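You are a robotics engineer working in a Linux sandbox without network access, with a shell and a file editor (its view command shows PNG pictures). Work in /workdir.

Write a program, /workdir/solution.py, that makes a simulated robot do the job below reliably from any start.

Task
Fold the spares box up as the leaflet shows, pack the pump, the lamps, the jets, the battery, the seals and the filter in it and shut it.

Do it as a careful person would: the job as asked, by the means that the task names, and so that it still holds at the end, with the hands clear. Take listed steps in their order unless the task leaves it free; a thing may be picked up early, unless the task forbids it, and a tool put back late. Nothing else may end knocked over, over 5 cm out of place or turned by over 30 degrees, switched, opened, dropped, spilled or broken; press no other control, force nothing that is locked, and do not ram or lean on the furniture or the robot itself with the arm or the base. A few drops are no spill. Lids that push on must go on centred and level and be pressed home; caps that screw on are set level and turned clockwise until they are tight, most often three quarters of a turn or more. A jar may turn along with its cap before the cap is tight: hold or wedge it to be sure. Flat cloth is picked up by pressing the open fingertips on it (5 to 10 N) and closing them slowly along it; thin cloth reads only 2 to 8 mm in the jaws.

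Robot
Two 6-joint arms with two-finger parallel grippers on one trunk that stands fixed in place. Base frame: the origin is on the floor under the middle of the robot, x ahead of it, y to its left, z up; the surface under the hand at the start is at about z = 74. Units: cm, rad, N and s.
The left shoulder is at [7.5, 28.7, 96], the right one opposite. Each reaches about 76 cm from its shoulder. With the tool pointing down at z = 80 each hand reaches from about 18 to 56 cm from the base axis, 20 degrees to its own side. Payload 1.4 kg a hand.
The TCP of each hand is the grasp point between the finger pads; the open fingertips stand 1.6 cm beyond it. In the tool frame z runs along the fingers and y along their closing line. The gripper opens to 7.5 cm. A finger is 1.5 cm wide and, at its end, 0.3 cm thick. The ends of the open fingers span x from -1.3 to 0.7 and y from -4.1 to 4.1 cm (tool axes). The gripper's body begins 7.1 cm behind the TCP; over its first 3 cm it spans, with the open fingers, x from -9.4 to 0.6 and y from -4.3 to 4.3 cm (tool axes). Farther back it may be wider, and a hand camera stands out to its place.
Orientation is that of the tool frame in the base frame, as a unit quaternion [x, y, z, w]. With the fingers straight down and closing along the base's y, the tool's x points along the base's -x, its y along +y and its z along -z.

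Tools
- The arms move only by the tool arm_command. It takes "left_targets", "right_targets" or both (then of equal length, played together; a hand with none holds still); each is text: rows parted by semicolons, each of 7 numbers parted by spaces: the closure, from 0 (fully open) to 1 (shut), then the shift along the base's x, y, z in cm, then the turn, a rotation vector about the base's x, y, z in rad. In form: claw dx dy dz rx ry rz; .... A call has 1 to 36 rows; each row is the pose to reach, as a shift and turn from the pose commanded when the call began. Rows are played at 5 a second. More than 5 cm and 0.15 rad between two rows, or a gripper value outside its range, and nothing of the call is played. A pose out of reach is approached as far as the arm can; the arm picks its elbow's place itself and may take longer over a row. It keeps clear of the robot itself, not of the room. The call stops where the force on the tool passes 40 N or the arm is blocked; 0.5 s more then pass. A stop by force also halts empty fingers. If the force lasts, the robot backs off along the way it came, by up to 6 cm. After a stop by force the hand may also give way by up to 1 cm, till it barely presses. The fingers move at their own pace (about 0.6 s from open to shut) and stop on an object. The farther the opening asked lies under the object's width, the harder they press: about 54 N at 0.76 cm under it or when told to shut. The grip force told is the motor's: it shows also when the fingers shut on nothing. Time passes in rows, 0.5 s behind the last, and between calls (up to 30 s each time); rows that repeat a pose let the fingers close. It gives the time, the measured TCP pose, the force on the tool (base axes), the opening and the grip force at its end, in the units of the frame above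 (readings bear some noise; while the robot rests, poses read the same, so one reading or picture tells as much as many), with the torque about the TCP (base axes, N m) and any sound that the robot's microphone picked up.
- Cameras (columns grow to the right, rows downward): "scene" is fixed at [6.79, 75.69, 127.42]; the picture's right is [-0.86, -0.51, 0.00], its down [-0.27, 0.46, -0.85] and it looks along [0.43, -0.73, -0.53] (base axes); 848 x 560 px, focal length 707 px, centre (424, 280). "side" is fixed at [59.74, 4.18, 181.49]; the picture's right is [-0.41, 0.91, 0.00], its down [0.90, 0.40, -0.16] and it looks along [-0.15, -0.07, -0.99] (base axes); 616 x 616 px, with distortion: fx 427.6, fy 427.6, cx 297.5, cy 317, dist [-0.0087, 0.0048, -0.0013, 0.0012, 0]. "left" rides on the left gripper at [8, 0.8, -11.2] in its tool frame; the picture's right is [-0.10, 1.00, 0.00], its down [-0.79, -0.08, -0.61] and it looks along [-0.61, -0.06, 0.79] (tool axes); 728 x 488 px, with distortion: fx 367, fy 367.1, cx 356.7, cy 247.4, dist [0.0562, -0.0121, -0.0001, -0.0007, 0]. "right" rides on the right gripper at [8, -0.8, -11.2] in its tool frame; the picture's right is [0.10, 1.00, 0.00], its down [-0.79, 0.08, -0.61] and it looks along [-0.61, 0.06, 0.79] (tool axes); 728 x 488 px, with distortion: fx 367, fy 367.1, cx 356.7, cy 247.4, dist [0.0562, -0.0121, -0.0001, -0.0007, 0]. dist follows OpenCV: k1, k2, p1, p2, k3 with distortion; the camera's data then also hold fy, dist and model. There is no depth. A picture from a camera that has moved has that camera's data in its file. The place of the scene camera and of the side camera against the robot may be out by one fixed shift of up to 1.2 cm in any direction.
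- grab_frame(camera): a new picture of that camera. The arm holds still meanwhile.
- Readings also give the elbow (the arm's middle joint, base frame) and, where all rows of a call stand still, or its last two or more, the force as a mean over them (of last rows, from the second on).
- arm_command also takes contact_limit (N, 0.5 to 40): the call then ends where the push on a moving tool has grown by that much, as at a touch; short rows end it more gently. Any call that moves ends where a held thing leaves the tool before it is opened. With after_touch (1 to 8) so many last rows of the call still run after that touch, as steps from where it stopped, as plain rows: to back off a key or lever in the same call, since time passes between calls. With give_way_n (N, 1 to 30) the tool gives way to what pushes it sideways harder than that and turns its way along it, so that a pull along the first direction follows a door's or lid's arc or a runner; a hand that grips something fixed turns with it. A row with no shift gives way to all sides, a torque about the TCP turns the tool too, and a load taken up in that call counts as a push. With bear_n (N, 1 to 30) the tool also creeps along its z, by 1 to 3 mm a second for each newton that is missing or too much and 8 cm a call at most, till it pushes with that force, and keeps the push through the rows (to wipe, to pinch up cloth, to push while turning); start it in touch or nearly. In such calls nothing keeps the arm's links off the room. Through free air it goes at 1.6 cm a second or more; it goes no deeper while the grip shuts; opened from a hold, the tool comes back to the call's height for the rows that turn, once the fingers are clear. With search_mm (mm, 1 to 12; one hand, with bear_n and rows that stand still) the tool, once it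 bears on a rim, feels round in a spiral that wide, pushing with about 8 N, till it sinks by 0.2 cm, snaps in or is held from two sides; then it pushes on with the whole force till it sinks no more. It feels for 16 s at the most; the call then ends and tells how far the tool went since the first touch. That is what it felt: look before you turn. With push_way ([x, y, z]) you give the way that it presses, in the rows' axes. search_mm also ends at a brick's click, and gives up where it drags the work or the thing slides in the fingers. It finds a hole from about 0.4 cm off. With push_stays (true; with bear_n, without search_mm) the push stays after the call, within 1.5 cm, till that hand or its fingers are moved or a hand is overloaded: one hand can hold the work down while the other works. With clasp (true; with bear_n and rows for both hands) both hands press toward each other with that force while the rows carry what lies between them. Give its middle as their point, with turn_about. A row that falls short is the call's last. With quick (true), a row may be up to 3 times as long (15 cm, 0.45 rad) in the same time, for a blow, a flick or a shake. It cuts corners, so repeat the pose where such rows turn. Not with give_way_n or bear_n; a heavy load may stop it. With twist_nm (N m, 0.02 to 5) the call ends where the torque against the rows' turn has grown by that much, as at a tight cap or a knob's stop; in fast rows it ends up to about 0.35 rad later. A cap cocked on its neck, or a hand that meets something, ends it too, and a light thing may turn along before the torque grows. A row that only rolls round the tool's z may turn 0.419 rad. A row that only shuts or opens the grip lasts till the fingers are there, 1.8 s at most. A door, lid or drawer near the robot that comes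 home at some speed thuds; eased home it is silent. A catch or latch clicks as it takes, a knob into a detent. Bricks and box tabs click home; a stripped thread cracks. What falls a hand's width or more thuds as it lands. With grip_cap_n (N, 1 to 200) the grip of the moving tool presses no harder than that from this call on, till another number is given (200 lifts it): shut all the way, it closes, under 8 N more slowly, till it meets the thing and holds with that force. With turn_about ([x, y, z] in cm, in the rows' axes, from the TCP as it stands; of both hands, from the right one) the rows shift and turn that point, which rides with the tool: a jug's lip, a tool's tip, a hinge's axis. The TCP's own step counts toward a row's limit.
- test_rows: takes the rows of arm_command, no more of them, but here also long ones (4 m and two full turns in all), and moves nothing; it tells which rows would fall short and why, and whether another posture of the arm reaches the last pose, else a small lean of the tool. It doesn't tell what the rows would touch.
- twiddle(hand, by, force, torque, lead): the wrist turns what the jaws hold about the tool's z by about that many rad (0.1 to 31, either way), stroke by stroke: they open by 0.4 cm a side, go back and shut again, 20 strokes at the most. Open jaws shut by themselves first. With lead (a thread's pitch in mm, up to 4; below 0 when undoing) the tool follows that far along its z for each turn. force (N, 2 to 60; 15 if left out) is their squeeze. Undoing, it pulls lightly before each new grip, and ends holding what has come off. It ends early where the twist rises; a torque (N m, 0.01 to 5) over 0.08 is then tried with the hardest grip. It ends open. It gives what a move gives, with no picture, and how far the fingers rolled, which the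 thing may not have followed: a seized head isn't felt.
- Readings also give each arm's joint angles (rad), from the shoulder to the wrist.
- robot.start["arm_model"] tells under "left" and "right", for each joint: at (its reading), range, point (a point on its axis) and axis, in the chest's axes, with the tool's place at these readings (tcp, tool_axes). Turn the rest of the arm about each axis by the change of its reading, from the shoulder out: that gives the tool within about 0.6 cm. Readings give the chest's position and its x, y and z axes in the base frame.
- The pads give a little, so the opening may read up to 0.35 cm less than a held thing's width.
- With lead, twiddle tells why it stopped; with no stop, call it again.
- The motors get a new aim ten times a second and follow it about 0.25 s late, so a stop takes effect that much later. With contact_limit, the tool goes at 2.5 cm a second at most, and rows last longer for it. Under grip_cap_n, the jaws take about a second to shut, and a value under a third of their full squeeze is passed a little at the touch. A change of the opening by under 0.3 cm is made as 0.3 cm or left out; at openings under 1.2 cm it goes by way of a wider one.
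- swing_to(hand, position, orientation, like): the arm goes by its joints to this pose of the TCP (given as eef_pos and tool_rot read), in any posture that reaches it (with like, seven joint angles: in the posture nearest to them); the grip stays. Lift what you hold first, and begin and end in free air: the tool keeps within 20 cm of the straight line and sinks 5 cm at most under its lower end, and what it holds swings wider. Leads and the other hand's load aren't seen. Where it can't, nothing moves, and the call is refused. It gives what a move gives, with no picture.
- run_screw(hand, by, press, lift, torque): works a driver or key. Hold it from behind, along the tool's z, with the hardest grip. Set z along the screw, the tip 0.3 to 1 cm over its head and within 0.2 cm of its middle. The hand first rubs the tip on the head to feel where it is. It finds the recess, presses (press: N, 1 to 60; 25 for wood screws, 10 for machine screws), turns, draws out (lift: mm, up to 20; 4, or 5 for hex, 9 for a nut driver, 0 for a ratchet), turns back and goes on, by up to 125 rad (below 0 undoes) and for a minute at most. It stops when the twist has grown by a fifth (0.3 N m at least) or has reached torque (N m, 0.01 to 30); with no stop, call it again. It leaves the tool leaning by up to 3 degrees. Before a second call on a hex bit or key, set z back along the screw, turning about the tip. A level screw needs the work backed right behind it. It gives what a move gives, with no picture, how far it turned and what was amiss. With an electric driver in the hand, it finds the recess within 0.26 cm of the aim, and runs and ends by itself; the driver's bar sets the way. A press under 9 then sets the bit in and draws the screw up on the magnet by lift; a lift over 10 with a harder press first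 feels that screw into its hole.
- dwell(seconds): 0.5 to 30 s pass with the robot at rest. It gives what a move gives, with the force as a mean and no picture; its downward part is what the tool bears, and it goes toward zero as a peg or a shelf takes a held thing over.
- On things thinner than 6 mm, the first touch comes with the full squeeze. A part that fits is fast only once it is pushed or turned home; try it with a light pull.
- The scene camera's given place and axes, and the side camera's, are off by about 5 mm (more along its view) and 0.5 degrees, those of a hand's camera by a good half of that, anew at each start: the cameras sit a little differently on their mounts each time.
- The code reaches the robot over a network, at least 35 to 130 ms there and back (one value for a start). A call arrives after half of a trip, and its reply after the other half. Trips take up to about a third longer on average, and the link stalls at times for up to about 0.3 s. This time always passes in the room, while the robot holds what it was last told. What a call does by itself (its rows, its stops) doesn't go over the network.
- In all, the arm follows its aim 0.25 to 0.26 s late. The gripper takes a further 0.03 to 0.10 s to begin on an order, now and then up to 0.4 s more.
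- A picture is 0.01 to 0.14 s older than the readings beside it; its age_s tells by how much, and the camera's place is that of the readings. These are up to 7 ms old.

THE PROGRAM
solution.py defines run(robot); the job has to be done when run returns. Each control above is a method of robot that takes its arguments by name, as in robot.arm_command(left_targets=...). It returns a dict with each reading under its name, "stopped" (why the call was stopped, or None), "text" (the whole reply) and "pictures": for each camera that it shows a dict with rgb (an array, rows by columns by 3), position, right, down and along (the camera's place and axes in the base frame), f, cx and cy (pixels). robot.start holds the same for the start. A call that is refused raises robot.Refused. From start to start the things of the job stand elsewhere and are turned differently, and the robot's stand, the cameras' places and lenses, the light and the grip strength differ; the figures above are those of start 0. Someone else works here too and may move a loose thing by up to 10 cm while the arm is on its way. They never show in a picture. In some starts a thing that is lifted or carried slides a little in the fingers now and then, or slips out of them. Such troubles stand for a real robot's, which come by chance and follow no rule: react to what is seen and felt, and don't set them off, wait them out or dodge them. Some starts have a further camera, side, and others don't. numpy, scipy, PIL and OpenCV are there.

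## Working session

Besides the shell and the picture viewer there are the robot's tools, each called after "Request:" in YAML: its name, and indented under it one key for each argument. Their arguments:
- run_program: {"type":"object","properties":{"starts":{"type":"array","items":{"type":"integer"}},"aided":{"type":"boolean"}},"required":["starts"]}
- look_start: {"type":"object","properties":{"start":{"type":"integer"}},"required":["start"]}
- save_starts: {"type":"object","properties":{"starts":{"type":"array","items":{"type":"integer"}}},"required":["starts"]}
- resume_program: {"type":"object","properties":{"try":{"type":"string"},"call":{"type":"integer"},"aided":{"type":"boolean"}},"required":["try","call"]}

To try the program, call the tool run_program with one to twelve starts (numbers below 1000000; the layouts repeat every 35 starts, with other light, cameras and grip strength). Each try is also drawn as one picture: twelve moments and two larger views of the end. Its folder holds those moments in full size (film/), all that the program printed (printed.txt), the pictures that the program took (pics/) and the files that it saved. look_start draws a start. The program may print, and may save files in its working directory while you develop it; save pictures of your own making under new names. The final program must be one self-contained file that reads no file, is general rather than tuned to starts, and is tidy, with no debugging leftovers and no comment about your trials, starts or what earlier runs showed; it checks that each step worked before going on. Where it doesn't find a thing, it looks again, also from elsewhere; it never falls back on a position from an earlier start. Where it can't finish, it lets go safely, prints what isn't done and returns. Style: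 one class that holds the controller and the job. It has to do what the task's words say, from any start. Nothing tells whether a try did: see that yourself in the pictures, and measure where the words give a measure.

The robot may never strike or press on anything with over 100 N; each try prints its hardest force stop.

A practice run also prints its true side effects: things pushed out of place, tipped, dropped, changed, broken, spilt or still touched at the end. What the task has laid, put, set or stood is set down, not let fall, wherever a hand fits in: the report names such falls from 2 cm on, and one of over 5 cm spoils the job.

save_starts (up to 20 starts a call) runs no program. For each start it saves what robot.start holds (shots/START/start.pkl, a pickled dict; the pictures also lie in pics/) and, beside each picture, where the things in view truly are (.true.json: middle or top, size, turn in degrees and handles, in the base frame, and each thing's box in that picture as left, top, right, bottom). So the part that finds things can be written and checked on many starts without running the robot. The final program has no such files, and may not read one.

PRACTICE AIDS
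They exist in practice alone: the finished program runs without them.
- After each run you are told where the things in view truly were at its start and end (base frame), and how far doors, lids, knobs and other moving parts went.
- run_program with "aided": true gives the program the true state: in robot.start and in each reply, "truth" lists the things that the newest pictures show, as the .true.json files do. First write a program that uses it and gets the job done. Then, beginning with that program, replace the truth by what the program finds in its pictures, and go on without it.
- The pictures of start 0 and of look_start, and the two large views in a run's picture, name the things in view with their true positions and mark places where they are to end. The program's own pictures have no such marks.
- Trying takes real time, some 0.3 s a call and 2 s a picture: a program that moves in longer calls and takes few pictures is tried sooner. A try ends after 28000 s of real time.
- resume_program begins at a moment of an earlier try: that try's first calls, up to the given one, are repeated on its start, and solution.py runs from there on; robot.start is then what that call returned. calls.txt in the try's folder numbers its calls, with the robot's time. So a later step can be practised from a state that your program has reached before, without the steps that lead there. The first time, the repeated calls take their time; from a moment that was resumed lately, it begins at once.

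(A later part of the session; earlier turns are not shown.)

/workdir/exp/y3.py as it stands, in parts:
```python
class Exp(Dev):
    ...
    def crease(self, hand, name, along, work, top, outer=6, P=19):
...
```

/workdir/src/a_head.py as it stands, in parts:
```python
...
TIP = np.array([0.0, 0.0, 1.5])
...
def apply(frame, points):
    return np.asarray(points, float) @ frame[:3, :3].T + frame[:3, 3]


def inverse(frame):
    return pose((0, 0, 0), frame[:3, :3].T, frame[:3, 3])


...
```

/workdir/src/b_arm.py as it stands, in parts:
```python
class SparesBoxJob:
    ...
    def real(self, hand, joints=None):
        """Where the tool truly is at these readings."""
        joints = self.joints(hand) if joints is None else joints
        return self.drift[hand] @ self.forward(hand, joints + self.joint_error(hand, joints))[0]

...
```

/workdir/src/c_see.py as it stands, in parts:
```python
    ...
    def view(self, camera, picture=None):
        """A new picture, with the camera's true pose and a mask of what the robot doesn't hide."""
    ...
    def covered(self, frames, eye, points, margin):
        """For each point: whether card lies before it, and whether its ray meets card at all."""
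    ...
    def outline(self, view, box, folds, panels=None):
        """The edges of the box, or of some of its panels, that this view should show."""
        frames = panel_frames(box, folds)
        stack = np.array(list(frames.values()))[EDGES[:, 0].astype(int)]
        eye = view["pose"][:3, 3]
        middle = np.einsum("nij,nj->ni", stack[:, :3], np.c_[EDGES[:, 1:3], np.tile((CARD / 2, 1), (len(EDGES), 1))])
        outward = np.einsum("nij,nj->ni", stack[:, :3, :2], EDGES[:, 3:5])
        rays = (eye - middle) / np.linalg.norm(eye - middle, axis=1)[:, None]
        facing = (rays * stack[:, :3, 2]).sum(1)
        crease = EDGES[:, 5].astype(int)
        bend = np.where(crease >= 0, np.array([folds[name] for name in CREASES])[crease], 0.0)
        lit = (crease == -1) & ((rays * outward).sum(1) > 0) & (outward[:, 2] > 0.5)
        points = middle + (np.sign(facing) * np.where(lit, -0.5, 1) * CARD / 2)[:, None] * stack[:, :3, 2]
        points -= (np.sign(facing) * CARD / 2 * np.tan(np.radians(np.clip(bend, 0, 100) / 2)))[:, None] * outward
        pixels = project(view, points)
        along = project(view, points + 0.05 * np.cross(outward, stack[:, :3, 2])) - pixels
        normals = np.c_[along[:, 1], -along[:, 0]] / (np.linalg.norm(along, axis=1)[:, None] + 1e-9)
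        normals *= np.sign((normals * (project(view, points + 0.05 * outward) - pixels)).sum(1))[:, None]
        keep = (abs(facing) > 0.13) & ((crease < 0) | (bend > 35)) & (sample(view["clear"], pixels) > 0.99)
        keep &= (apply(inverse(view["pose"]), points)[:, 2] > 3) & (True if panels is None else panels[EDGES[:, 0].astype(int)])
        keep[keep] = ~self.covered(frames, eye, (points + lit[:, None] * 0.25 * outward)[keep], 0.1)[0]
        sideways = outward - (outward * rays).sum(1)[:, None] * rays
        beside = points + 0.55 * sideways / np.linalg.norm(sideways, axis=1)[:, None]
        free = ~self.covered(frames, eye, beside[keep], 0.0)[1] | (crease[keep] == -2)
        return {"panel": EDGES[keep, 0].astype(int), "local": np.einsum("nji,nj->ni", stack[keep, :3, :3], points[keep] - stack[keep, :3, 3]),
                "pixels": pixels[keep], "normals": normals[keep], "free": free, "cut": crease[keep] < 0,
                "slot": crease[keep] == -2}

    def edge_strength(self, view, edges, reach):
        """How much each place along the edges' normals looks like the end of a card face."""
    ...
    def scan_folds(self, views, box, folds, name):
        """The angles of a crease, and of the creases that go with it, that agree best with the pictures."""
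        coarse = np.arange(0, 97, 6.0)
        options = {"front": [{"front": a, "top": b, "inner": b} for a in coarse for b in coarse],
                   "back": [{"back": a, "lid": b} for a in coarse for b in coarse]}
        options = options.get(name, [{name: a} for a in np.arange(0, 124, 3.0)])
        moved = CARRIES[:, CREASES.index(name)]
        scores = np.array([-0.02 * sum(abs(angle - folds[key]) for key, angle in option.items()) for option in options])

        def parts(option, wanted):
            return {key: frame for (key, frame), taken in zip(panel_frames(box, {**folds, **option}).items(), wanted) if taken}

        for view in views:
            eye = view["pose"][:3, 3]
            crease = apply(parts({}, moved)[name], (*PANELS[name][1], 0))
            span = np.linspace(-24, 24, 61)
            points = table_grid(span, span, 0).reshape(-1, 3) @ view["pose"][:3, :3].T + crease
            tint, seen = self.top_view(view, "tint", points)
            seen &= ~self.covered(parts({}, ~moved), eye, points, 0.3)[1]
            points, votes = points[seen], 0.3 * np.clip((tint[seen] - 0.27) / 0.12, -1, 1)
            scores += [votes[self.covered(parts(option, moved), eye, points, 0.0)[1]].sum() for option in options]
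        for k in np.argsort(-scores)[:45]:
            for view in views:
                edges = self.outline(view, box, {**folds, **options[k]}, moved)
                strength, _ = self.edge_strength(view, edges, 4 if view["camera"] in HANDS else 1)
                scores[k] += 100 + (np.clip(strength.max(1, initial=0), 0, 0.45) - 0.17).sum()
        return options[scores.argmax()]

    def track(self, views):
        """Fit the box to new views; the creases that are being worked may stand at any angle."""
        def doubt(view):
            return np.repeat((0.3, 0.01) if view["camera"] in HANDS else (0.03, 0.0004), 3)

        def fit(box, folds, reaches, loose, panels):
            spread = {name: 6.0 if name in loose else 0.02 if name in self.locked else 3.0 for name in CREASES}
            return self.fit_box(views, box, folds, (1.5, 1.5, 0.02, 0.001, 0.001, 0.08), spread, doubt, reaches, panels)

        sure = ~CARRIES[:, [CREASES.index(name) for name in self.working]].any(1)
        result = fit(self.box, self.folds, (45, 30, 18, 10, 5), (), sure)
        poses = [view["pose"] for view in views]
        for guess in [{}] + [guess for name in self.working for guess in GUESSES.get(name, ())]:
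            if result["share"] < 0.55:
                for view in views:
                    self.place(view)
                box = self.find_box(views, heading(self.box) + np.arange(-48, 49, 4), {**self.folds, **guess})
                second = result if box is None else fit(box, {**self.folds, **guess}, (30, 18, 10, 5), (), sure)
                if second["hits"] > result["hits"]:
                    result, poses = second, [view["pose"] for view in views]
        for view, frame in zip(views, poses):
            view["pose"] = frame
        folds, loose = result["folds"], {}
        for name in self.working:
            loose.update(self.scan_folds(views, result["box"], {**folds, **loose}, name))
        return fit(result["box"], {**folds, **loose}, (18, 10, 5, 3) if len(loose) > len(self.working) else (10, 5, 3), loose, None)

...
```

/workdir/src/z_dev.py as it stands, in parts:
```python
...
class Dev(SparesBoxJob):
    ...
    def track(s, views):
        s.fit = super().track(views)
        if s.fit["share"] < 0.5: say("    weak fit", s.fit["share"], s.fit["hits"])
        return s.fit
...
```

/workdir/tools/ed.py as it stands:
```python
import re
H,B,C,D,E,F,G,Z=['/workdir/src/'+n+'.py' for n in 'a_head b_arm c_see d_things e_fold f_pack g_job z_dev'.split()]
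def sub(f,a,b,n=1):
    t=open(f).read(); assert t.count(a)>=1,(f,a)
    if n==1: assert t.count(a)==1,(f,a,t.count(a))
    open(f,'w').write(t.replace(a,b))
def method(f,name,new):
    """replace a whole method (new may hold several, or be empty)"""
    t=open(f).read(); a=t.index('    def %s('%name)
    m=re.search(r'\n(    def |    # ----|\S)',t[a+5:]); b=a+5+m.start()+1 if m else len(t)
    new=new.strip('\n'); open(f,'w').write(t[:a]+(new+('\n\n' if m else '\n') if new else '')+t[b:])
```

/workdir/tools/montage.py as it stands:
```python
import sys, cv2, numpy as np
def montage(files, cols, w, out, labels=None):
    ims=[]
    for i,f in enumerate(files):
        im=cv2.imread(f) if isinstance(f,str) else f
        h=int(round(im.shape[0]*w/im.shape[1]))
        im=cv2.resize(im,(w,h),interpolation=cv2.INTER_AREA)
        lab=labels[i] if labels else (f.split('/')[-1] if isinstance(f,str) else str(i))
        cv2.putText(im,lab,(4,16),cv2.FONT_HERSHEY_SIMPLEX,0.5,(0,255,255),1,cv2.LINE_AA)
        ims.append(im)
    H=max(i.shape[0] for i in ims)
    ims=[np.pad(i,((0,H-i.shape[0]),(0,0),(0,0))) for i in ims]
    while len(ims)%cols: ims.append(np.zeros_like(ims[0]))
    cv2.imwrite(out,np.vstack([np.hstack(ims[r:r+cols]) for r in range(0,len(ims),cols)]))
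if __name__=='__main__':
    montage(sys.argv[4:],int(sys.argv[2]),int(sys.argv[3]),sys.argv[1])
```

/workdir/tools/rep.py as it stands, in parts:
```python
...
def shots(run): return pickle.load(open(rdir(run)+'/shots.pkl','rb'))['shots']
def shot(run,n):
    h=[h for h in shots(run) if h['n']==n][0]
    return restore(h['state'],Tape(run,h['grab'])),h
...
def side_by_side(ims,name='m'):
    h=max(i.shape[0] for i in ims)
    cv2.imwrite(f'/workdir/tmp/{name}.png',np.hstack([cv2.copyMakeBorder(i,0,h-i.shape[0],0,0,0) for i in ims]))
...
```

```bash
cd /workdir; cat runs/103_start14/dbg.txt | cut -c1-220; ls runs/103_start14/pics | tail -16
```

```text
  686 look r (39.3,-0.6,-4) sh 0.63,0.59/146 dr -0.1,0.1,-0.5 err 0.7,-0.6,-0.1 top=90(84) inner=90(95) lid=70(63) 
    690 tuck_flap:1687 r -0.2,-9.8,11.1 lag 0.2,0.1,0.1 F 1,-1,-0 w 0.18 | lid=63 top=84 flap=59 back=90 front=90 inner=95 B+=90 B-=90
    695 tuck_flap:1689 r 0.1,-8.7,9.8 lag -0.1,0.1,-0.2 F -1,-0,0 w 0.18 | lid=63 top=84 flap=59 back=90 front=90 inner=95 B+=90 B-=90
    697 tuck_flap:1692 l 0.3,3.5,8.1 lag -0.3,0.2,-0.0 F -2,2,5 w 7.29 | lid=63 top=84 flap=59 back=90 front=90 inner=95 B+=90 B-=90
    697 tuck_flap:1692 r 0.0,-8.6,9.6 lag -0.0,0.3,0.2 F -0,-1,-0 w 0.18 | lid=63 top=84 flap=59 back=90 front=90 inner=95 B+=90 B-=90
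    699 tuck_flap:1692 l 0.3,3.5,8.1 lag -0.3,0.2,-0.0 F 1,2,3 w 7.29 | lid=64 top=84 flap=71 back=90 front=90 inner=95 B+=90 B-=90
    699 tuck_flap:1692 r -0.0,-7.9,8.7 lag 0.0,0.1,0.0 F -1,-2,2 w 0.18 | lid=64 top=84 flap=71 back=90 front=90 inner=95 B+=90 B-=90
    701 tuck_flap:1692 l 0.3,3.4,8.0 lag -0.3,0.2,-0.1 F -2,2,4 w 7.29 | lid=65 top=84 flap=93 back=90 front=90 inner=95 F+=90 F-=90
    701 tuck_flap:1692 r -0.1,-6.6,8.0 lag 0.1,-0.2,-0.3 F 1,-2,0 w 0.18 | lid=65 top=84 flap=93 back=90 front=90 inner=95 F+=90 F-=90
    703 tuck_flap:1692 l 0.3,3.1,7.3 lag -0.3,0.2,0.1 F -2,3,4 w 7.29 | lid=79 top=84 flap=72 back=89 front=90 inner=95 B+=90 B-=90 F+=90 F-=90
    703 tuck_flap:1692 r 0.2,-6.7,7.1 lag -0.2,-0.3,-0.6 F 1,-4,2 w 0.18 | lid=79 top=84 flap=72 back=89 front=90 inner=95 B+=90 B-=90 F+=90 F-=90
    705 tuck_flap:1692 l 0.3,3.1,6.9 lag -0.3,0.1,0.2 F -1,4,6 w 7.29 | lid=84 top=84 flap=58 back=88 front=90 inner=95 B+=90 B-=90 F+=90 F-=90
    705 tuck_flap:1692 r 0.1,-6.9,6.1 lag -0.1,-0.3,-0.9 F -0,-4,2 w 0.18 | lid=84 top=84 flap=58 back=88 front=90 inner=95 B+=90 B-=90 F+=90 F-=90
    707 tuck_flap:1692 l 0.3,3.1,6.7 lag -0.3,0.0,0.1 F -1,4,7 w 7.29 | lid=86 top=84 flap=52 back=87 front=90 inner=95 B+=89 B-=89 F+=90 F-=90
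    707 tuck_flap:1692 r 0.1,-7.0,5.7 lag -0.1,-0.5,-1.3 F -0,-4,3 w 0.18 | lid=86 top=84 flap=52 back=87 front=90 inner=95 B+=89 B-=89 F+=90 F-=90
    709 tuck_flap:1695 l 0.4,2.9,6.3 lag -0.4,0.2,0.1 F -1,1,10 w 7.29 | lid=84 top=84 flap=51 back=90 front=90 inner=95 B+=90 B-=90 W+=88 W-=89
    709 tuck_flap:1695 r -0.1,-12.7,8.7 lag 0.1,0.0,0.3 F -1,0,-1 w 0.18 | lid=84 top=84 flap=51 back=90 front=90 inner=95 B+=90 B-=90 W+=88 W-=89
    711 tuck_flap:1696 l 0.4,2.8,6.1 lag -0.4,0.1,-0.4 F -1,2,8 w 7.29 | lid=86 top=84 flap=34 back=90 front=90 inner=95 B+=90 B-=90 W+=88 W-=89
    712 end l 0.4,2.8,6.1 lag -0.4,0.1,-0.4 F -1,2,8 w 7.29 | lid=86 top=84 flap=34 back=90 front=90 inner=95 B+=90 B-=90 W+=88 W-=89
758_right.json
758_right.png
760_right.json
760_right.png
762_right.json
762_right.png
764_right.json
764_right.png
766_right.json
766_right.png
768_right.json
768_right.png
770_right.json
770_right.png
771_scene.json
771_scene.png
```

```bash
cd /workdir; python3 tools/montage.py tmp/m.png 3 560 $(ls runs/103_start14/pics/*_right.png | tail -10 | head -9)
```

```text
(no output)
```

View /workdir/tmp/m.png

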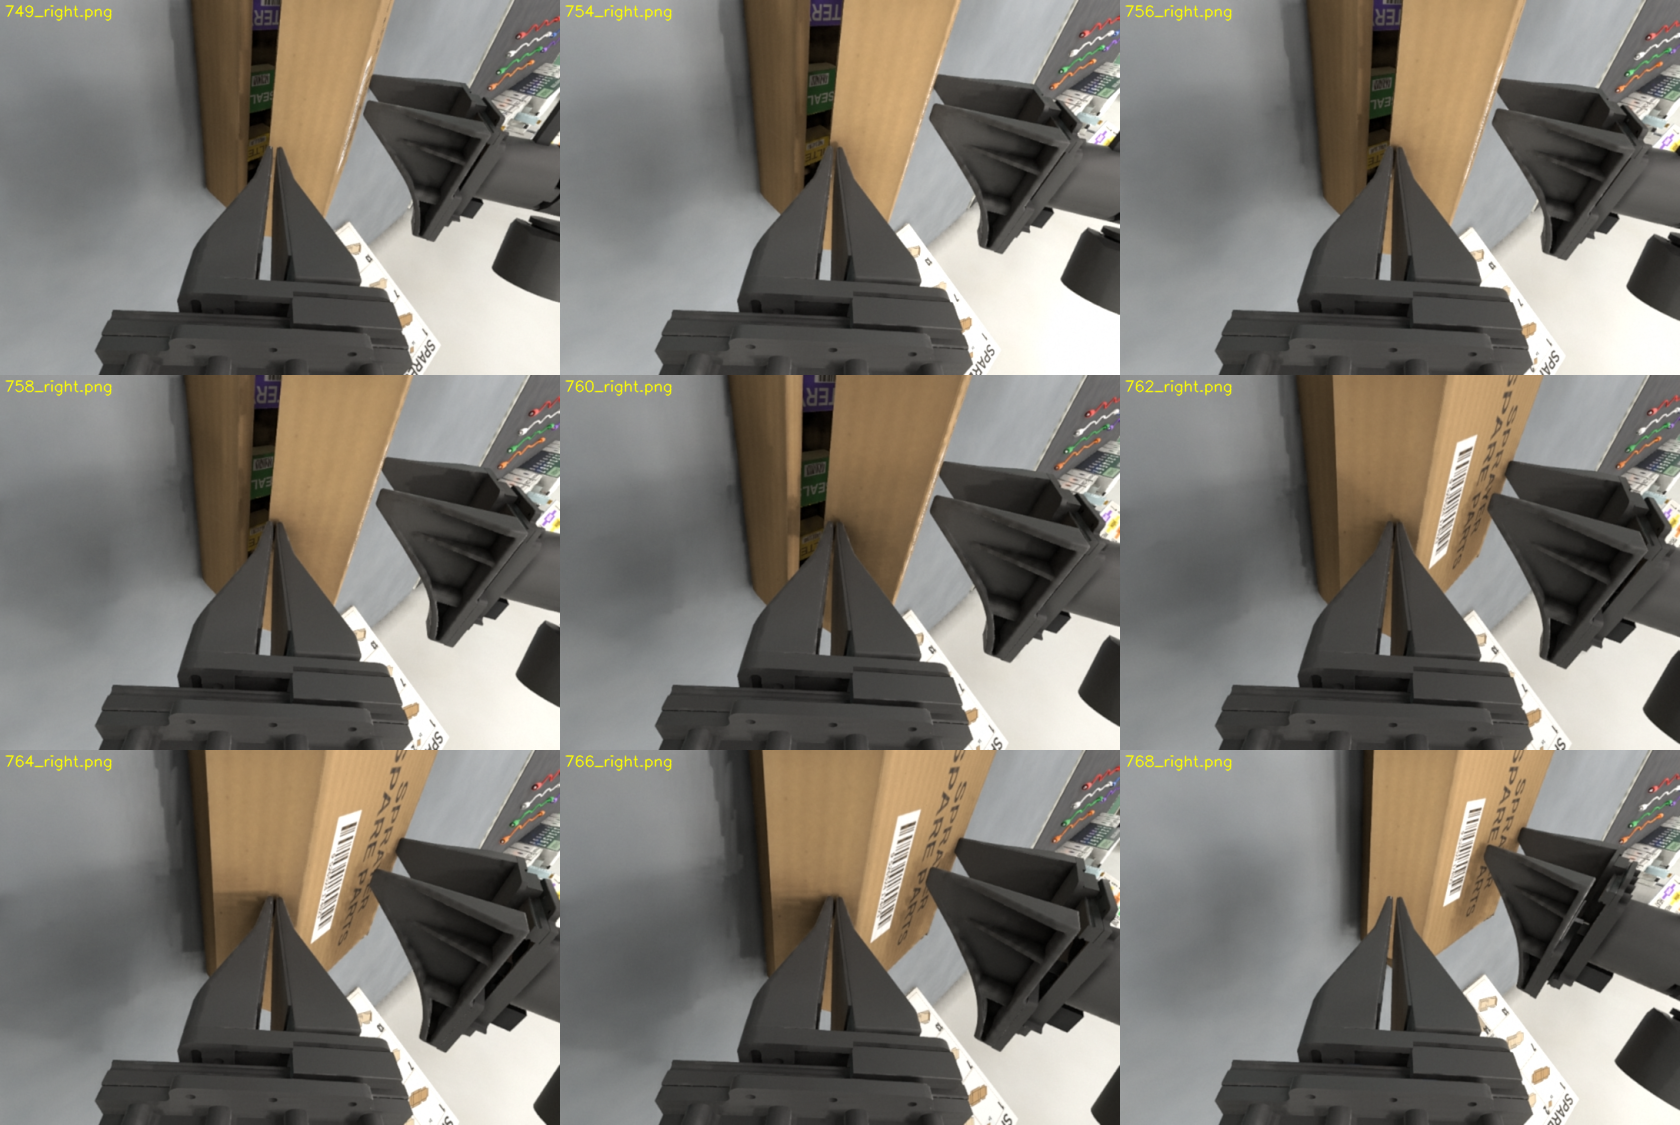

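```bash
cd /workdir; cat > tmp/l1.py <<'EOF'
import sys;sys.path.insert(0,'/workdir/tools')
from rep import *
from multiprocessing import Pool
def one(job):
    run,n=job
    try:
        s,h=shot(run,n)
    except Exception as e: return f'{run} {n} {e}'
    kind,hand,*unsure=h['call']
    s.drift[hand]=np.eye(4)
    views=[s.view(c) for c in (hand,'scene')]
    told=views[0]['pose'];s.working=tuple(unsure);f=s.track(views)
    dr=views[0]['pose']@inverse(told);tip=apply(s.real(hand),TIP);d=apply(dr,tip)-tip
    t=h.get('true',{});F=f['folds']
    loc=apply(inverse(f['box']),apply(dr,tip))
    return f"{run} {n} sh {f['first share']:.2f},{f['share']:.2f}/{f['hits']} dr {d.round(1)} tip {loc.round(1)} "+" ".join(f"{k}={F[k]:.0f}({t.get(k,-1):.0f})" for k in ('back','lid','flap'))+f" sum err {F['back']+F['lid']-t.get('back',90)-t.get('lid',0):.1f}"
jobs=[]
for R in sorted(glob.glob('/workdir/runs/*_start*')):
    n,st=R.split('/')[-1].split('_start')
    if int(n)<96 or not os.path.exists(R+'/shots.pkl'): continue
    for h in shots(f'{n}.{st}'):
        if h['call']==('look','right','lid'): jobs.append((f'{n}.{st}',h['n']))
with Pool(6) as p:
    for l in p.map(one,jobs): print(l)
EOF
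nproc; time python3 tmp/l1.py
```

```text
2
098.11 703 sh 0.55,0.81/205 dr [ 0.2 -0.1 -0.1] tip [  0.5 -12.1   7.1] back=94(90) lid=59(63) flap=64(59) sum err -0.6
098.26 710 sh 0.45,0.54/106 dr [0.1 0.  0.5] tip [  0.4 -12.9   7.5] back=94(90) lid=58(64) flap=61(58) sum err -2.5
098.34 638 sh 0.53,0.61/169 dr [ 0.1 -0.5  0.3] tip [  0.6 -12.4   7.7] back=89(90) lid=64(64) flap=61(59) sum err -1.7
098.8 795 sh 0.63,0.81/176 dr [ 0.   0.4 -0.1] tip [  0.  -12.3   7.1] back=92(90) lid=71(73) flap=61(59) sum err 0.2
098.8 798 sh 0.61,0.81/179 dr [0.1 0.1 0.5] tip [  0.2 -12.8   7.7] back=93(90) lid=59(63) flap=61(59) sum err -0.9
099.8 794 sh 0.56,0.80/169 dr [0.1 0.2 0.1] tip [ -0.  -12.4   7.2] back=93(90) lid=76(78) flap=60(59) sum err 0.2
099.8 797 sh 0.61,0.81/181 dr [0.2 0.2 0.2] tip [  0.1 -12.4   7.4] back=91(89) lid=64(66) flap=59(59) sum err -0.0
100.8 796 sh 0.63,0.80/176 dr [ 0.1  0.4 -0.1] tip [ -0.2 -12.3   7. ] back=92(90) lid=71(73) flap=61(59) sum err 0.2
100.8 799 sh 0.70,0.83/181 dr [-0.1  0.1  0.5] tip [ -0.3 -12.8   7.6] back=93(90) lid=56(60) flap=61(59) sum err -1.1
100.8 846 sh 0.76,0.85/209 dr [-0.1  0.   0.5] tip [ -0.5 -12.5   8. ] back=88(87) lid=86(88) flap=124(90) sum err -0.5
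100.8 849 sh 0.77,0.84/207 dr [-0.1 -0.   0.6] tip [ -0.6 -12.5   8.1] back=88(87) lid=86(88) flap=124(90) sum err -0.5
100.8 852 sh 0.76,0.84/201 dr [-0.1  0.   0.5] tip [ -0.5 -12.5   8. ] back=88(87) lid=87(88) flap=123(90) sum err -0.4
100.8 901 sh 0.78,0.87/209 dr [-0.1 -0.   0.5] tip [ -0.3 -12.5   8.3] back=88(87) lid=86(88) flap=124(91) sum err -0.5
100.8 904 sh 0.78,0.86/210 dr [-0.1 -0.   0.5] tip [ -0.3 -12.6   8.3] back=88(87) lid=86(88) flap=124(91) sum err -0.5
100.8 907 sh 0.80,0.86/205 dr [-0.1 -0.1  0.6] tip [ -0.3 -12.6   8.3] back=88(87) lid=87(88) flap=123(91) sum err -0.4
100.8 959 sh 0.78,0.86/210 dr [-0.1 -0.1  0.5] tip [ -0.3 -12.4   8.3] back=88(87) lid=86(88) flap=124(91) sum err -0.6
100.8 962 sh 0.79,0.85/209 dr [-0.1 -0.   0.5] tip [ -0.2 -12.4   8.3] back=88(87) lid=86(88) flap=124(91) sum err -0.5
100.8 965 sh 0.79,0.84/202 dr [-0.1 -0.1  0.5] tip [ -0.3 -12.5   8.3] back=88(87) lid=87(88) flap=123(91) sum err -0.5
102.14 683 sh 0.65,0.64/152 dr [ 0.  -0.2  0. ] tip [  0.1 -12.2   7.2] back=89(90) lid=78(76) flap=61(59) sum err 0.8
102.14 686 sh 0.63,0.59/146 dr [-0.   0.1 -0.6] tip [  0.1 -11.8   6.6] back=87(90) lid=70(63) flap=60(59) sum err 3.7
102.14 727 sh 0.36,0.28/79 dr [-0.1 -0.3  0.2] tip [ -0.2 -11.9   7.4] back=89(82) lid=38(56) flap=21(26) sum err -10.8
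102.14 764 sh 0.36,0.23/67 dr [-0.2 -0.3  0.3] tip [ -0.  -11.2   7.4] back=91(80) lid=28(49) flap=21(26) sum err -9.9
102.14 812 sh 0.56,0.55/141 dr [0.2 0.5 0.5] tip [ 0.1 -8.9  7.7] back=86(67) lid=36(58) flap=25(26) sum err -3.3
102.14 851 sh 0.12,0.23/58 dr [ 0.2 -0.1 -0.1] tip [ 0.7 -7.3  7.1] back=91(82) lid=43(55) flap=26(28) sum err -3.0
102.14 888 sh 0.09,0.19/52 dr [-0.5 -0.2 -0. ] tip [ 0.4 -7.1  7.3] back=91(80) lid=41(55) flap=24(28) sum err -2.7
102.14 926 sh 0.10,0.22/58 dr [-0.3 -0.2 -0.2] tip [ 0.8 -6.9  7. ] back=92(84) lid=41(57) flap=24(28) sum err -7.8
102.15 797 sh 0.61,0.80/209 dr [ 0.1 -0.4  0. ] tip [ -0.  -12.5   7.4] back=90(90) lid=64(63) flap=63(60) sum err 0.2
102.2 669 sh 0.63,0.69/157 dr [0.2 0.1 0.1] tip [ -0.3 -12.3   7. ] back=89(90) lid=66(64) flap=58(59) sum err 1.1
102.21 736 sh 0.59,0.73/192 dr [ 0.2 -0.4  0.3] tip [  0.2 -12.8   7.4] back=92(90) lid=62(64) flap=59(58) sum err -0.4
102.31 653 sh 0.64,0.64/157 dr [ 0.2 -0.1 -0.2] tip [  0.3 -12.5   7.1] back=92(90) lid=62(63) flap=61(58) sum err 0.5
102.32 896 sh 0.39,0.65/171 dr [ 0.1 -0.8 -0.2] tip [  0.4 -12.4   7.1] back=90(90) lid=65(64) flap=58(56) sum err -0.3
102.5 647 sh 0.54,0.74/199 dr [ 0.2 -0.4  0.3] tip [  0.2 -12.4   7.4] back=89(90) lid=65(64) flap=61(58) sum err 0.0
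102.6 709 sh 0.53,0.68/192 dr [ 0.1 -0.5 -0. ] tip [  0.3 -12.6   7.4] back=90(90) lid=64(64) flap=61(59) sum err -1.0
102.7 639 sh 0.49,0.57/149 dr [ 0.3 -0.4  0.2] tip [  0.1 -12.4   7.4] back=88(90) lid=64(64) flap=61(59) sum err -1.4
102.9 685 sh 0.62,0.77/210 dr [-0.1 -0.4  0.3] tip [ -0.1 -12.5   7.4] back=90(90) lid=66(65) flap=63(59) sum err 0.0
103.14 686 sh 0.63,0.59/146 dr [-0.1  0.1 -0.5] tip [  0.  -11.8   6.7] back=87(90) lid=70(63) flap=60(59) sum err 3.7
real	0m15.652s
user	0m29.380s
sys	0m0.664s
```

```bash
cd /workdir; python3 - <<'EOF'
import sys;sys.path.insert(0,'/workdir/tools')
from ed import *
sub(C,'''        options = options.get(name, [{name: a} for a in np.arange(0, 124, 3.0)])
''','''        options = options.get(name, [{name: a} for a in (np.arange(30, 98.0) if name == "lid" else np.arange(0, 124, 3.0))])
''')
sub(C,'''(18, 10, 5, 3) if len(loose) > len(self.working) else (10, 5, 3), loose, None)''','''(18, 10, 5, 3) if loose.keys() & {"top", "lid"} else (10, 5, 3), loose, None)''')
EOF
sed -i 's/Pool(6)/Pool(2)/; s/if int(n)<96 or/if int(n)<96 or int(n) in (100,103) or/; s/if h\[.call.\]==(.look.,.right.,.lid.): /if h["call"]==("look","right","lid") and h["true"].get("flap",0)>50: /' tmp/l1.py; python3 tmp/l1.py; echo; sed -i 's/    s.drift\[hand\]=np.eye(4)/    s.drift[hand]=np.eye(4);s.locked=[*s.locked,"back"]*1 if len(sys.argv)>1 else s.locked/' tmp/l1.py; python3 tmp/l1.py lock
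```

```text
098.11 703 sh 0.62,0.82/211 dr [ 0.2 -0.3  0.2] tip [  0.5 -12.4   7.5] back=94(90) lid=59(63) flap=60(59) sum err -0.6
098.26 710 sh 0.57,0.60/119 dr [ 0.1 -0.   0.6] tip [  0.3 -12.9   7.5] back=94(90) lid=59(64) flap=61(58) sum err -1.3
098.34 638 sh 0.62,0.70/193 dr [ 0.1 -0.5  0.3] tip [  0.6 -12.4   7.7] back=89(90) lid=65(64) flap=61(59) sum err -0.5
098.8 795 sh 0.54,0.78/169 dr [ 0.   0.4 -0.2] tip [  0.1 -12.2   7. ] back=92(90) lid=71(73) flap=61(59) sum err -0.1
098.8 798 sh 0.68,0.84/185 dr [0.2 0.1 0.5] tip [  0.4 -12.8   7.7] back=93(90) lid=60(63) flap=61(59) sum err -0.9
099.8 794 sh 0.57,0.81/169 dr [0.1 0.2 0.1] tip [ -0.  -12.4   7.2] back=93(90) lid=76(78) flap=60(59) sum err 0.1
099.8 797 sh 0.62,0.81/182 dr [0.2 0.2 0.3] tip [  0.1 -12.5   7.4] back=91(89) lid=64(66) flap=59(59) sum err -0.2
102.14 683 sh 0.65,0.64/152 dr [ 0.  -0.2  0. ] tip [  0.1 -12.2   7.2] back=89(90) lid=78(76) flap=61(59) sum err 0.8
102.14 686 sh 0.54,0.61/157 dr [-0.1  0.1 -0.3] tip [  0.  -11.9   6.9] back=88(90) lid=67(63) flap=63(59) sum err 1.8
102.15 797 sh 0.64,0.81/212 dr [ 0.1 -0.5  0.1] tip [ -0.1 -12.6   7.5] back=90(90) lid=64(63) flap=60(60) sum err -0.1
102.2 669 sh 0.61,0.69/158 dr [0.2 0.2 0.1] tip [ -0.3 -12.3   7. ] back=89(90) lid=66(64) flap=57(59) sum err 1.0
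102.21 736 sh 0.56,0.72/191 dr [ 0.3 -0.4  0.3] tip [  0.3 -12.9   7.4] back=92(90) lid=62(64) flap=60(58) sum err -0.5
102.31 653 sh 0.66,0.66/158 dr [ 0.2 -0.1 -0.2] tip [  0.2 -12.5   7.1] back=92(90) lid=63(63) flap=58(58) sum err 0.6
102.32 896 sh 0.42,0.67/173 dr [ 0.1 -0.7 -0.2] tip [  0.5 -12.4   7. ] back=90(90) lid=66(64) flap=57(56) sum err 0.5
102.5 647 sh 0.54,0.71/185 dr [ 0.1 -0.1 -0.1] tip [  0. -12.   7.] back=89(90) lid=65(64) flap=62(58) sum err 0.1
102.6 709 sh 0.56,0.70/196 dr [ 0.1 -0.5  0.1] tip [  0.3 -12.6   7.5] back=90(90) lid=65(64) flap=61(59) sum err 0.1
102.7 639 sh 0.62,0.64/166 dr [ 0.3 -0.5  0.2] tip [  0.1 -12.4   7.4] back=88(90) lid=65(64) flap=62(59) sum err -0.3
102.9 685 sh 0.59,0.77/212 dr [-0.1 -0.4  0.4] tip [ -0.1 -12.6   7.5] back=90(90) lid=65(65) flap=63(59) sum err -0.3

098.11 703 sh 0.62,0.71/182 dr [ 0.2 -0.6  0.2] tip [  0.5 -12.4   7.5] back=90(90) lid=64(63) flap=60(59) sum err -0.1
098.26 710 sh 0.55,0.69/136 dr [ 0.2 -0.3  0.5] tip [  0.2 -12.8   7.4] back=90(90) lid=64(64) flap=62(58) sum err -0.6
098.34 638 sh 0.63,0.72/203 dr [ 0.  -0.5  0.4] tip [  0.6 -12.5   7.7] back=90(90) lid=64(64) flap=61(59) sum err -0.7
098.8 795 sh 0.66,0.80/173 dr [-0.   0.3  0. ] tip [  0.  -12.4   7.2] back=90(90) lid=72(73) flap=60(59) sum err -0.9
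098.8 798 sh 0.62,0.81/181 dr [0.2 0.  0.5] tip [  0.4 -12.7   7.7] back=90(90) lid=62(63) flap=62(59) sum err -0.6
099.8 794 sh 0.63,0.83/182 dr [-0.   0.1  0.1] tip [ -0.1 -12.5   7.3] back=90(90) lid=79(78) flap=60(59) sum err 0.5
099.8 797 sh 0.53,0.78/174 dr [ 0.2  0.4 -0.1] tip [  0.  -12.1   7.1] back=90(89) lid=65(66) flap=64(59) sum err -0.1
102.14 683 sh 0.65,0.64/154 dr [ 0.  -0.2  0. ] tip [  0.1 -12.2   7.1] back=90(90) lid=77(76) flap=60(59) sum err 0.8
102.14 686 sh 0.57,0.63/167 dr [-0.   0.1 -0.3] tip [  0.  -11.9   6.9] back=90(90) lid=65(63) flap=62(59) sum err 1.7
102.15 797 sh 0.64,0.81/210 dr [ 0.1 -0.5  0.1] tip [ -0.1 -12.6   7.4] back=90(90) lid=64(63) flap=60(60) sum err 0.0
102.2 669 sh 0.62,0.70/163 dr [0.3 0.2 0.1] tip [ -0.2 -12.3   6.9] back=90(90) lid=65(64) flap=57(59) sum err 1.0
102.21 736 sh 0.53,0.69/186 dr [ 0.3 -0.5  0.3] tip [  0.3 -12.9   7.4] back=90(90) lid=64(64) flap=60(58) sum err -0.3
102.31 653 sh 0.65,0.66/159 dr [ 0.2 -0.1 -0.3] tip [  0.2 -12.5   7.1] back=90(90) lid=65(63) flap=58(58) sum err 0.8
102.32 896 sh 0.41,0.66/172 dr [ 0.1 -0.7 -0.2] tip [  0.4 -12.4   7. ] back=90(90) lid=66(64) flap=57(56) sum err 0.6
102.5 647 sh 0.58,0.76/205 dr [ 0.1 -0.4  0.3] tip [  0.1 -12.5   7.4] back=90(90) lid=64(64) flap=59(58) sum err -0.1
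102.6 709 sh 0.56,0.70/197 dr [ 0.1 -0.6  0.1] tip [  0.3 -12.6   7.6] back=90(90) lid=65(64) flap=61(59) sum err -0.0
102.7 639 sh 0.62,0.65/173 dr [ 0.2 -0.5  0.3] tip [  0.1 -12.5   7.5] back=90(90) lid=63(64) flap=62(59) sum err -0.7
102.9 685 sh 0.60,0.78/212 dr [-0.1 -0.4  0.4] tip [ -0.1 -12.6   7.5] back=90(90) lid=66(65) flap=63(59) sum err -0.2
```

```bash
cd /workdir; cat > tmp/l2.py <<'EOF'
import sys;sys.path.insert(0,'/workdir/tools')
from rep import *
ims=[]
for a in sys.argv[1:]:
    run,n=a.split(':');s,h=shot(run,int(n));kind,hand,*unsure=h['call']
    s.drift[hand]=np.eye(4);s.locked=[*s.locked,'back']
    views=[s.view(c) for c in (hand,'scene')];s.working=tuple(unsure);f=s.track(views)
    v=views[0];K=2
    im=cv2.resize(np.clip(255*(v['rgb'][...,::-1]/255)**0.7,0,255).astype(np.uint8),None,fx=K,fy=K,interpolation=cv2.INTER_CUBIC)
    e=s.outline(v,f['box'],f['folds']);st,_=s.edge_strength(v,e,2);st=st.max(1)
    for p,fr,k in zip(e['pixels'],e['free'],st):
        cv2.circle(im,(int(round((p[0]+.5)*K)),int(round((p[1]+.5)*K))),2,((0,255,0) if k>0.2 else (0,0,255)) if fr else ((255,255,0) if k>0.13 else (255,0,255)),-1)
    ims.append(im[:720,540:1340])
side_by_side(ims)
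EOF
python3 tmp/l2.py 102.14:686 102.9:685
```

```text
(no output)
```

View /workdir/tmp/m.png

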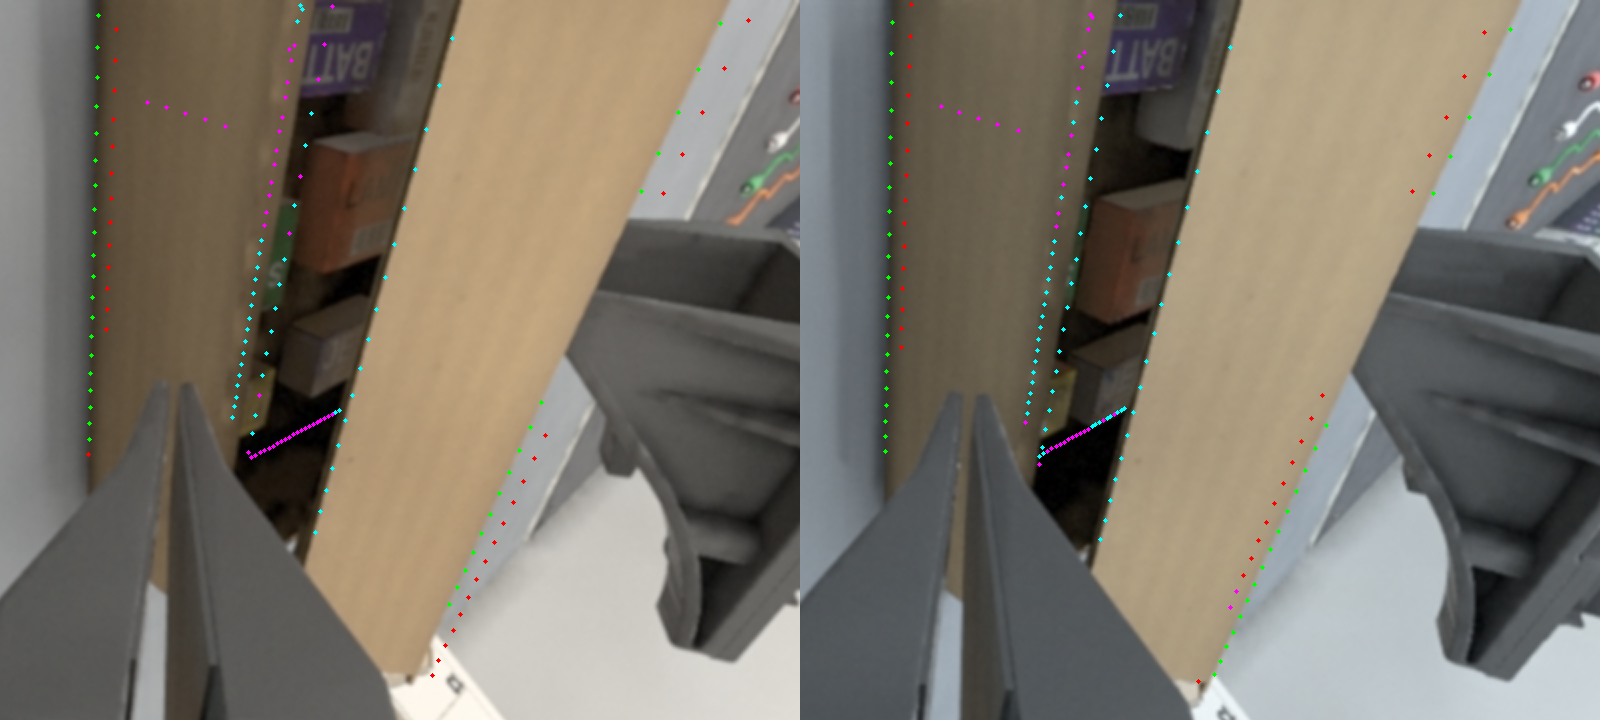

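```bash
cd /workdir; python3 - <<'EOF'
import sys;sys.path.insert(0,'/workdir/tools')
from ed import *
sub(C,'''        free = ~self.covered(frames, eye, beside[keep], 0.0)[1] | (crease[keep] == -2)
''','''        free = crease == -2
        free[keep] |= ~self.covered(frames, eye, beside[keep], 0.0)[1]
        keep &= ~(free & (crease >= 0) & (facing > 0))
''')
sub(C,'''"free": free, "cut"''','''"free": free[keep], "cut"''')
EOF
python3 tmp/l1.py lock; python3 tmp/l2.py 102.14:686 102.9:685
```

```text
098.11 703 sh 0.98,0.85/158 dr [ 0.1 -0.3 -0.3] tip [  0.4 -12.    6.9] back=90(90) lid=65(63) flap=57(59) sum err 1.5
098.26 710 sh 0.89,0.79/110 dr [ 0.1 -0.3 -0. ] tip [ -0.1 -12.4   7. ] back=90(90) lid=65(64) flap=58(58) sum err 0.8
098.34 638 sh 0.94,0.86/175 dr [ 0.1 -0.5  0.1] tip [  0.6 -12.3   7.5] back=90(90) lid=65(64) flap=60(59) sum err -0.1
098.8 795 sh 0.85,0.84/143 dr [-0.1  0.2  0. ] tip [ -0.1 -12.3   7.2] back=90(90) lid=72(73) flap=60(59) sum err -0.8
098.8 798 sh 0.94,0.90/145 dr [0.2 0.1 0.2] tip [  0.2 -12.4   7.3] back=90(90) lid=64(63) flap=62(59) sum err 0.5
099.8 794 sh 0.82,0.87/150 dr [ 0.  -0.   0.1] tip [ -0.1 -12.4   7.2] back=90(90) lid=79(78) flap=60(59) sum err 0.6
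099.8 797 sh 0.90,0.89/140 dr [0.2 0.1 0.1] tip [  0.1 -12.4   7.2] back=90(89) lid=66(66) flap=58(59) sum err 0.5
102.14 683 sh 0.89,0.80/154 dr [ 0.  -0.2 -0. ] tip [  0.1 -12.2   7.1] back=90(90) lid=77(76) flap=60(59) sum err 0.8
102.14 686 sh 0.96,0.82/164 dr [-0.  -0.2 -0. ] tip [  0.1 -12.3   7.2] back=90(90) lid=66(63) flap=58(59) sum err 1.9
102.15 797 sh 0.96,0.84/167 dr [ 0.2 -0.5 -0.2] tip [  0.1 -12.4   7.2] back=90(90) lid=64(63) flap=62(60) sum err 0.7
102.2 669 sh 0.90,0.80/136 dr [ 0.   0.2 -0. ] tip [ -0.5 -12.1   6.8] back=90(90) lid=66(64) flap=58(59) sum err 1.5
102.21 736 sh 0.86,0.70/136 dr [ 0.2 -0.4 -0.1] tip [  0.1 -12.6   7. ] back=90(90) lid=65(64) flap=58(58) sum err 0.7
102.31 653 sh 0.98,0.85/157 dr [ 0.2 -0.  -0.3] tip [  0.2 -12.5   7. ] back=90(90) lid=65(63) flap=58(58) sum err 0.9
102.32 896 sh 0.67,0.78/152 dr [-0.  -0.6 -0.5] tip [  0.3 -12.1   6.8] back=90(90) lid=66(64) flap=55(56) sum err 1.2
102.5 647 sh 0.89,0.82/157 dr [ 0.1 -0.3  0. ] tip [  0.1 -12.2   7.1] back=90(90) lid=65(64) flap=60(58) sum err 0.7
102.6 709 sh 0.86,0.83/169 dr [ 0.1 -0.5 -0.2] tip [  0.3 -12.5   7.2] back=90(90) lid=65(64) flap=59(59) sum err 0.8
102.7 639 sh 0.96,0.84/162 dr [ 0.4 -0.3  0. ] tip [  0.3 -12.2   7.2] back=90(90) lid=64(64) flap=59(59) sum err 0.2
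102.9 685 sh 0.98,0.86/166 dr [-0.  -0.5  0.1] tip [ -0.1 -12.4   7.3] back=90(90) lid=66(65) flap=62(59) sum err 0.5
```

View /workdir/tmp/m.png

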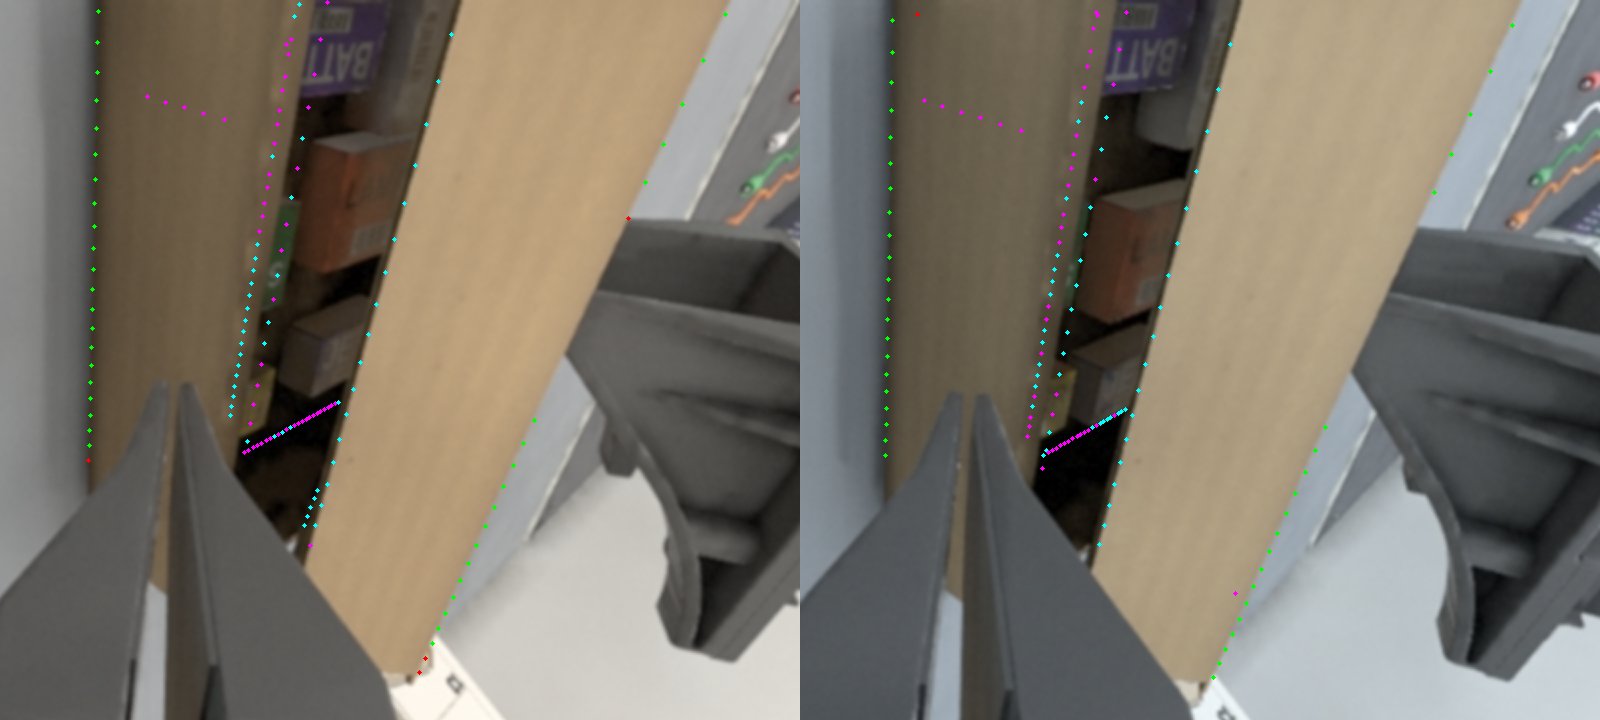

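```bash
cd /workdir; grep -n "locked" src/[a-h]*.py | cut -c1-170; grep -n "GUESSES" -A3 src/a_head.py; sed -n 245,308p src/b_arm.py
```

```text
src/b_arm.py:20:        self.working = self.locked = ()
src/b_arm.py:134:        """As much of a force as the arm can exert before it trails its command so far that it counts as blocked."""
src/c_see.py:257:            spread = {name: 6.0 if name in loose else 0.02 if name in self.locked else 3.0 for name in CREASES}
src/d_things.py:47:            near = view["seen"] & (np.linalg.norm(view["grid"] - self.box[:3, 3], axis=2) < 30) & bool(self.locked)
src/d_things.py:52:            boxed = (abs(apply(inverse(self.box), view["grid"])[..., :2]) < (9.3, 7.6)).all(2) & bool(self.locked)
src/d_things.py:103:        return bool(self.locked and abs(x) < 10 and abs(y) < 7.6)
src/d_things.py:130:        if self.locked and self.look_inside([name]):
src/e_fold.py:416:                self.working, self.locked = (), [name for name in CREASES if _lineage(name)[-1] != "back" and name[0] != "back ear"]
src/e_fold.py:417:                self.folds.update(dict.fromkeys(self.locked, 90.0))
src/f_pack.py:54:        if self.locked:
43:GUESSES = {
44-    "front": [{"front": 10, "top": 0, "inner": 0}, {"front": 88, "top": 88, "inner": 88}],
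45-    "back": [{"back": 0, "lid": 0}, {"back": 45, "lid": 22}, {"back": 88, "lid": 88}],
46-}
            if self.reading["stopped"]:
                return True
        return False

    def take_stock(self, hand):
        """In free air the tool comes to rest at its command, unless a stop has changed that unnoticed."""
        def astray():
            return np.linalg.norm(gap(self.command[hand], self.forward(hand, self.joints(hand))[0]) * (1, 1, 1, 15, 15, 15))

        if astray() > 0.6:
            self.rest(1)
        if astray() > 0.9:
            self.command[hand] = self.forward(hand, self.joints(hand))[0]

    def move(self, hand, *path, step=3.5, **options):
        return self.play({hand: self.rows(hand, path, step, 0.11)}, **options)

    def move_both(self, paths, step=3.5, **options):
        return self.play({hand: self.rows(hand, path, step) for hand, path in paths.items()}, **options)

    def obstacles(self, but=None):
        """Points on the box and on the cartons."""
        points = [apply(frame, FACES[name]) for name, frame in panel_frames(self.box, self.folds).items()]
        return np.vstack(points + [apply(carton["pose"], block(carton["size"], 0.8))
                                   for name, carton in self.cartons.items() if name != but])

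    def travel(self, hand, target, closure, *then, lowest=8.0):
        """Go to target over the top of everything on the way; fingers that are to open let go first."""
        if self.closure[hand] == 1 > closure:
            self.release(hand, self.aim(hand))
        here = self.aim(hand)
        if np.linalg.norm(gap(here, target) * (1, 1, 0, 6, 6, 6)) < 3:
            return self.move(hand, closure, target, *then)
        start, end, points = apply(here, TIP), apply(target, TIP), self.obstacles()
        way = (end - start)[:2]
        share = np.clip((points - start)[:, :2] @ way / (way @ way + 1e-6), 0, 1)
        near = np.linalg.norm((points - start)[:, :2] - share[:, None] * way, axis=1) < 13
        level = max(TABLE + lowest, points[near, 2].max(initial=0) + 3.0)
        out, over = ([self.above(hand, place, level - tip[2])] * 2 if tip[2] < level - 0.5 else []
                     for place, tip in ((here, start), (target, end)))
        unload = [here] if self.push[hand].any() else []
        return self.move(hand, *unload, *out, closure, *over, target, *then)

    def home(self, hand):
        return pose((30, 30 if hand == "left" else -30, TABLE + 26), DOWN)

    def park(self, hand):
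        if np.linalg.norm(gap(self.aim(hand), self.home(hand))[:3]) > 3:
            self.travel(hand, self.home(hand), 0, lowest=12)
            self.take_stock(hand)

    def settle(self, hand, target, tolerance=0.15, axes=(1, 1, 1)):
        """Make up for the joints' friction until the fingertips are at target."""
        for _ in range(3):
            miss = (apply(target, TIP) - apply(self.real(hand), TIP)) * axes
            if np.linalg.norm(miss) < tolerance or np.linalg.norm(miss) > 1.5:
                break
            self.move(hand, shifted(self.aim(hand), miss))

    def lower(self, hand, target, height):
        """Come to rest right over target, then go straight down to it."""
        over = self.above(hand, target, height)
        self.settle(hand, over, axes=(1, 1, 0))
        return self.move(hand, shifted(target, gap(self.aim(hand), over)[:3] * (1, 1, 0)), step=1.2)
```

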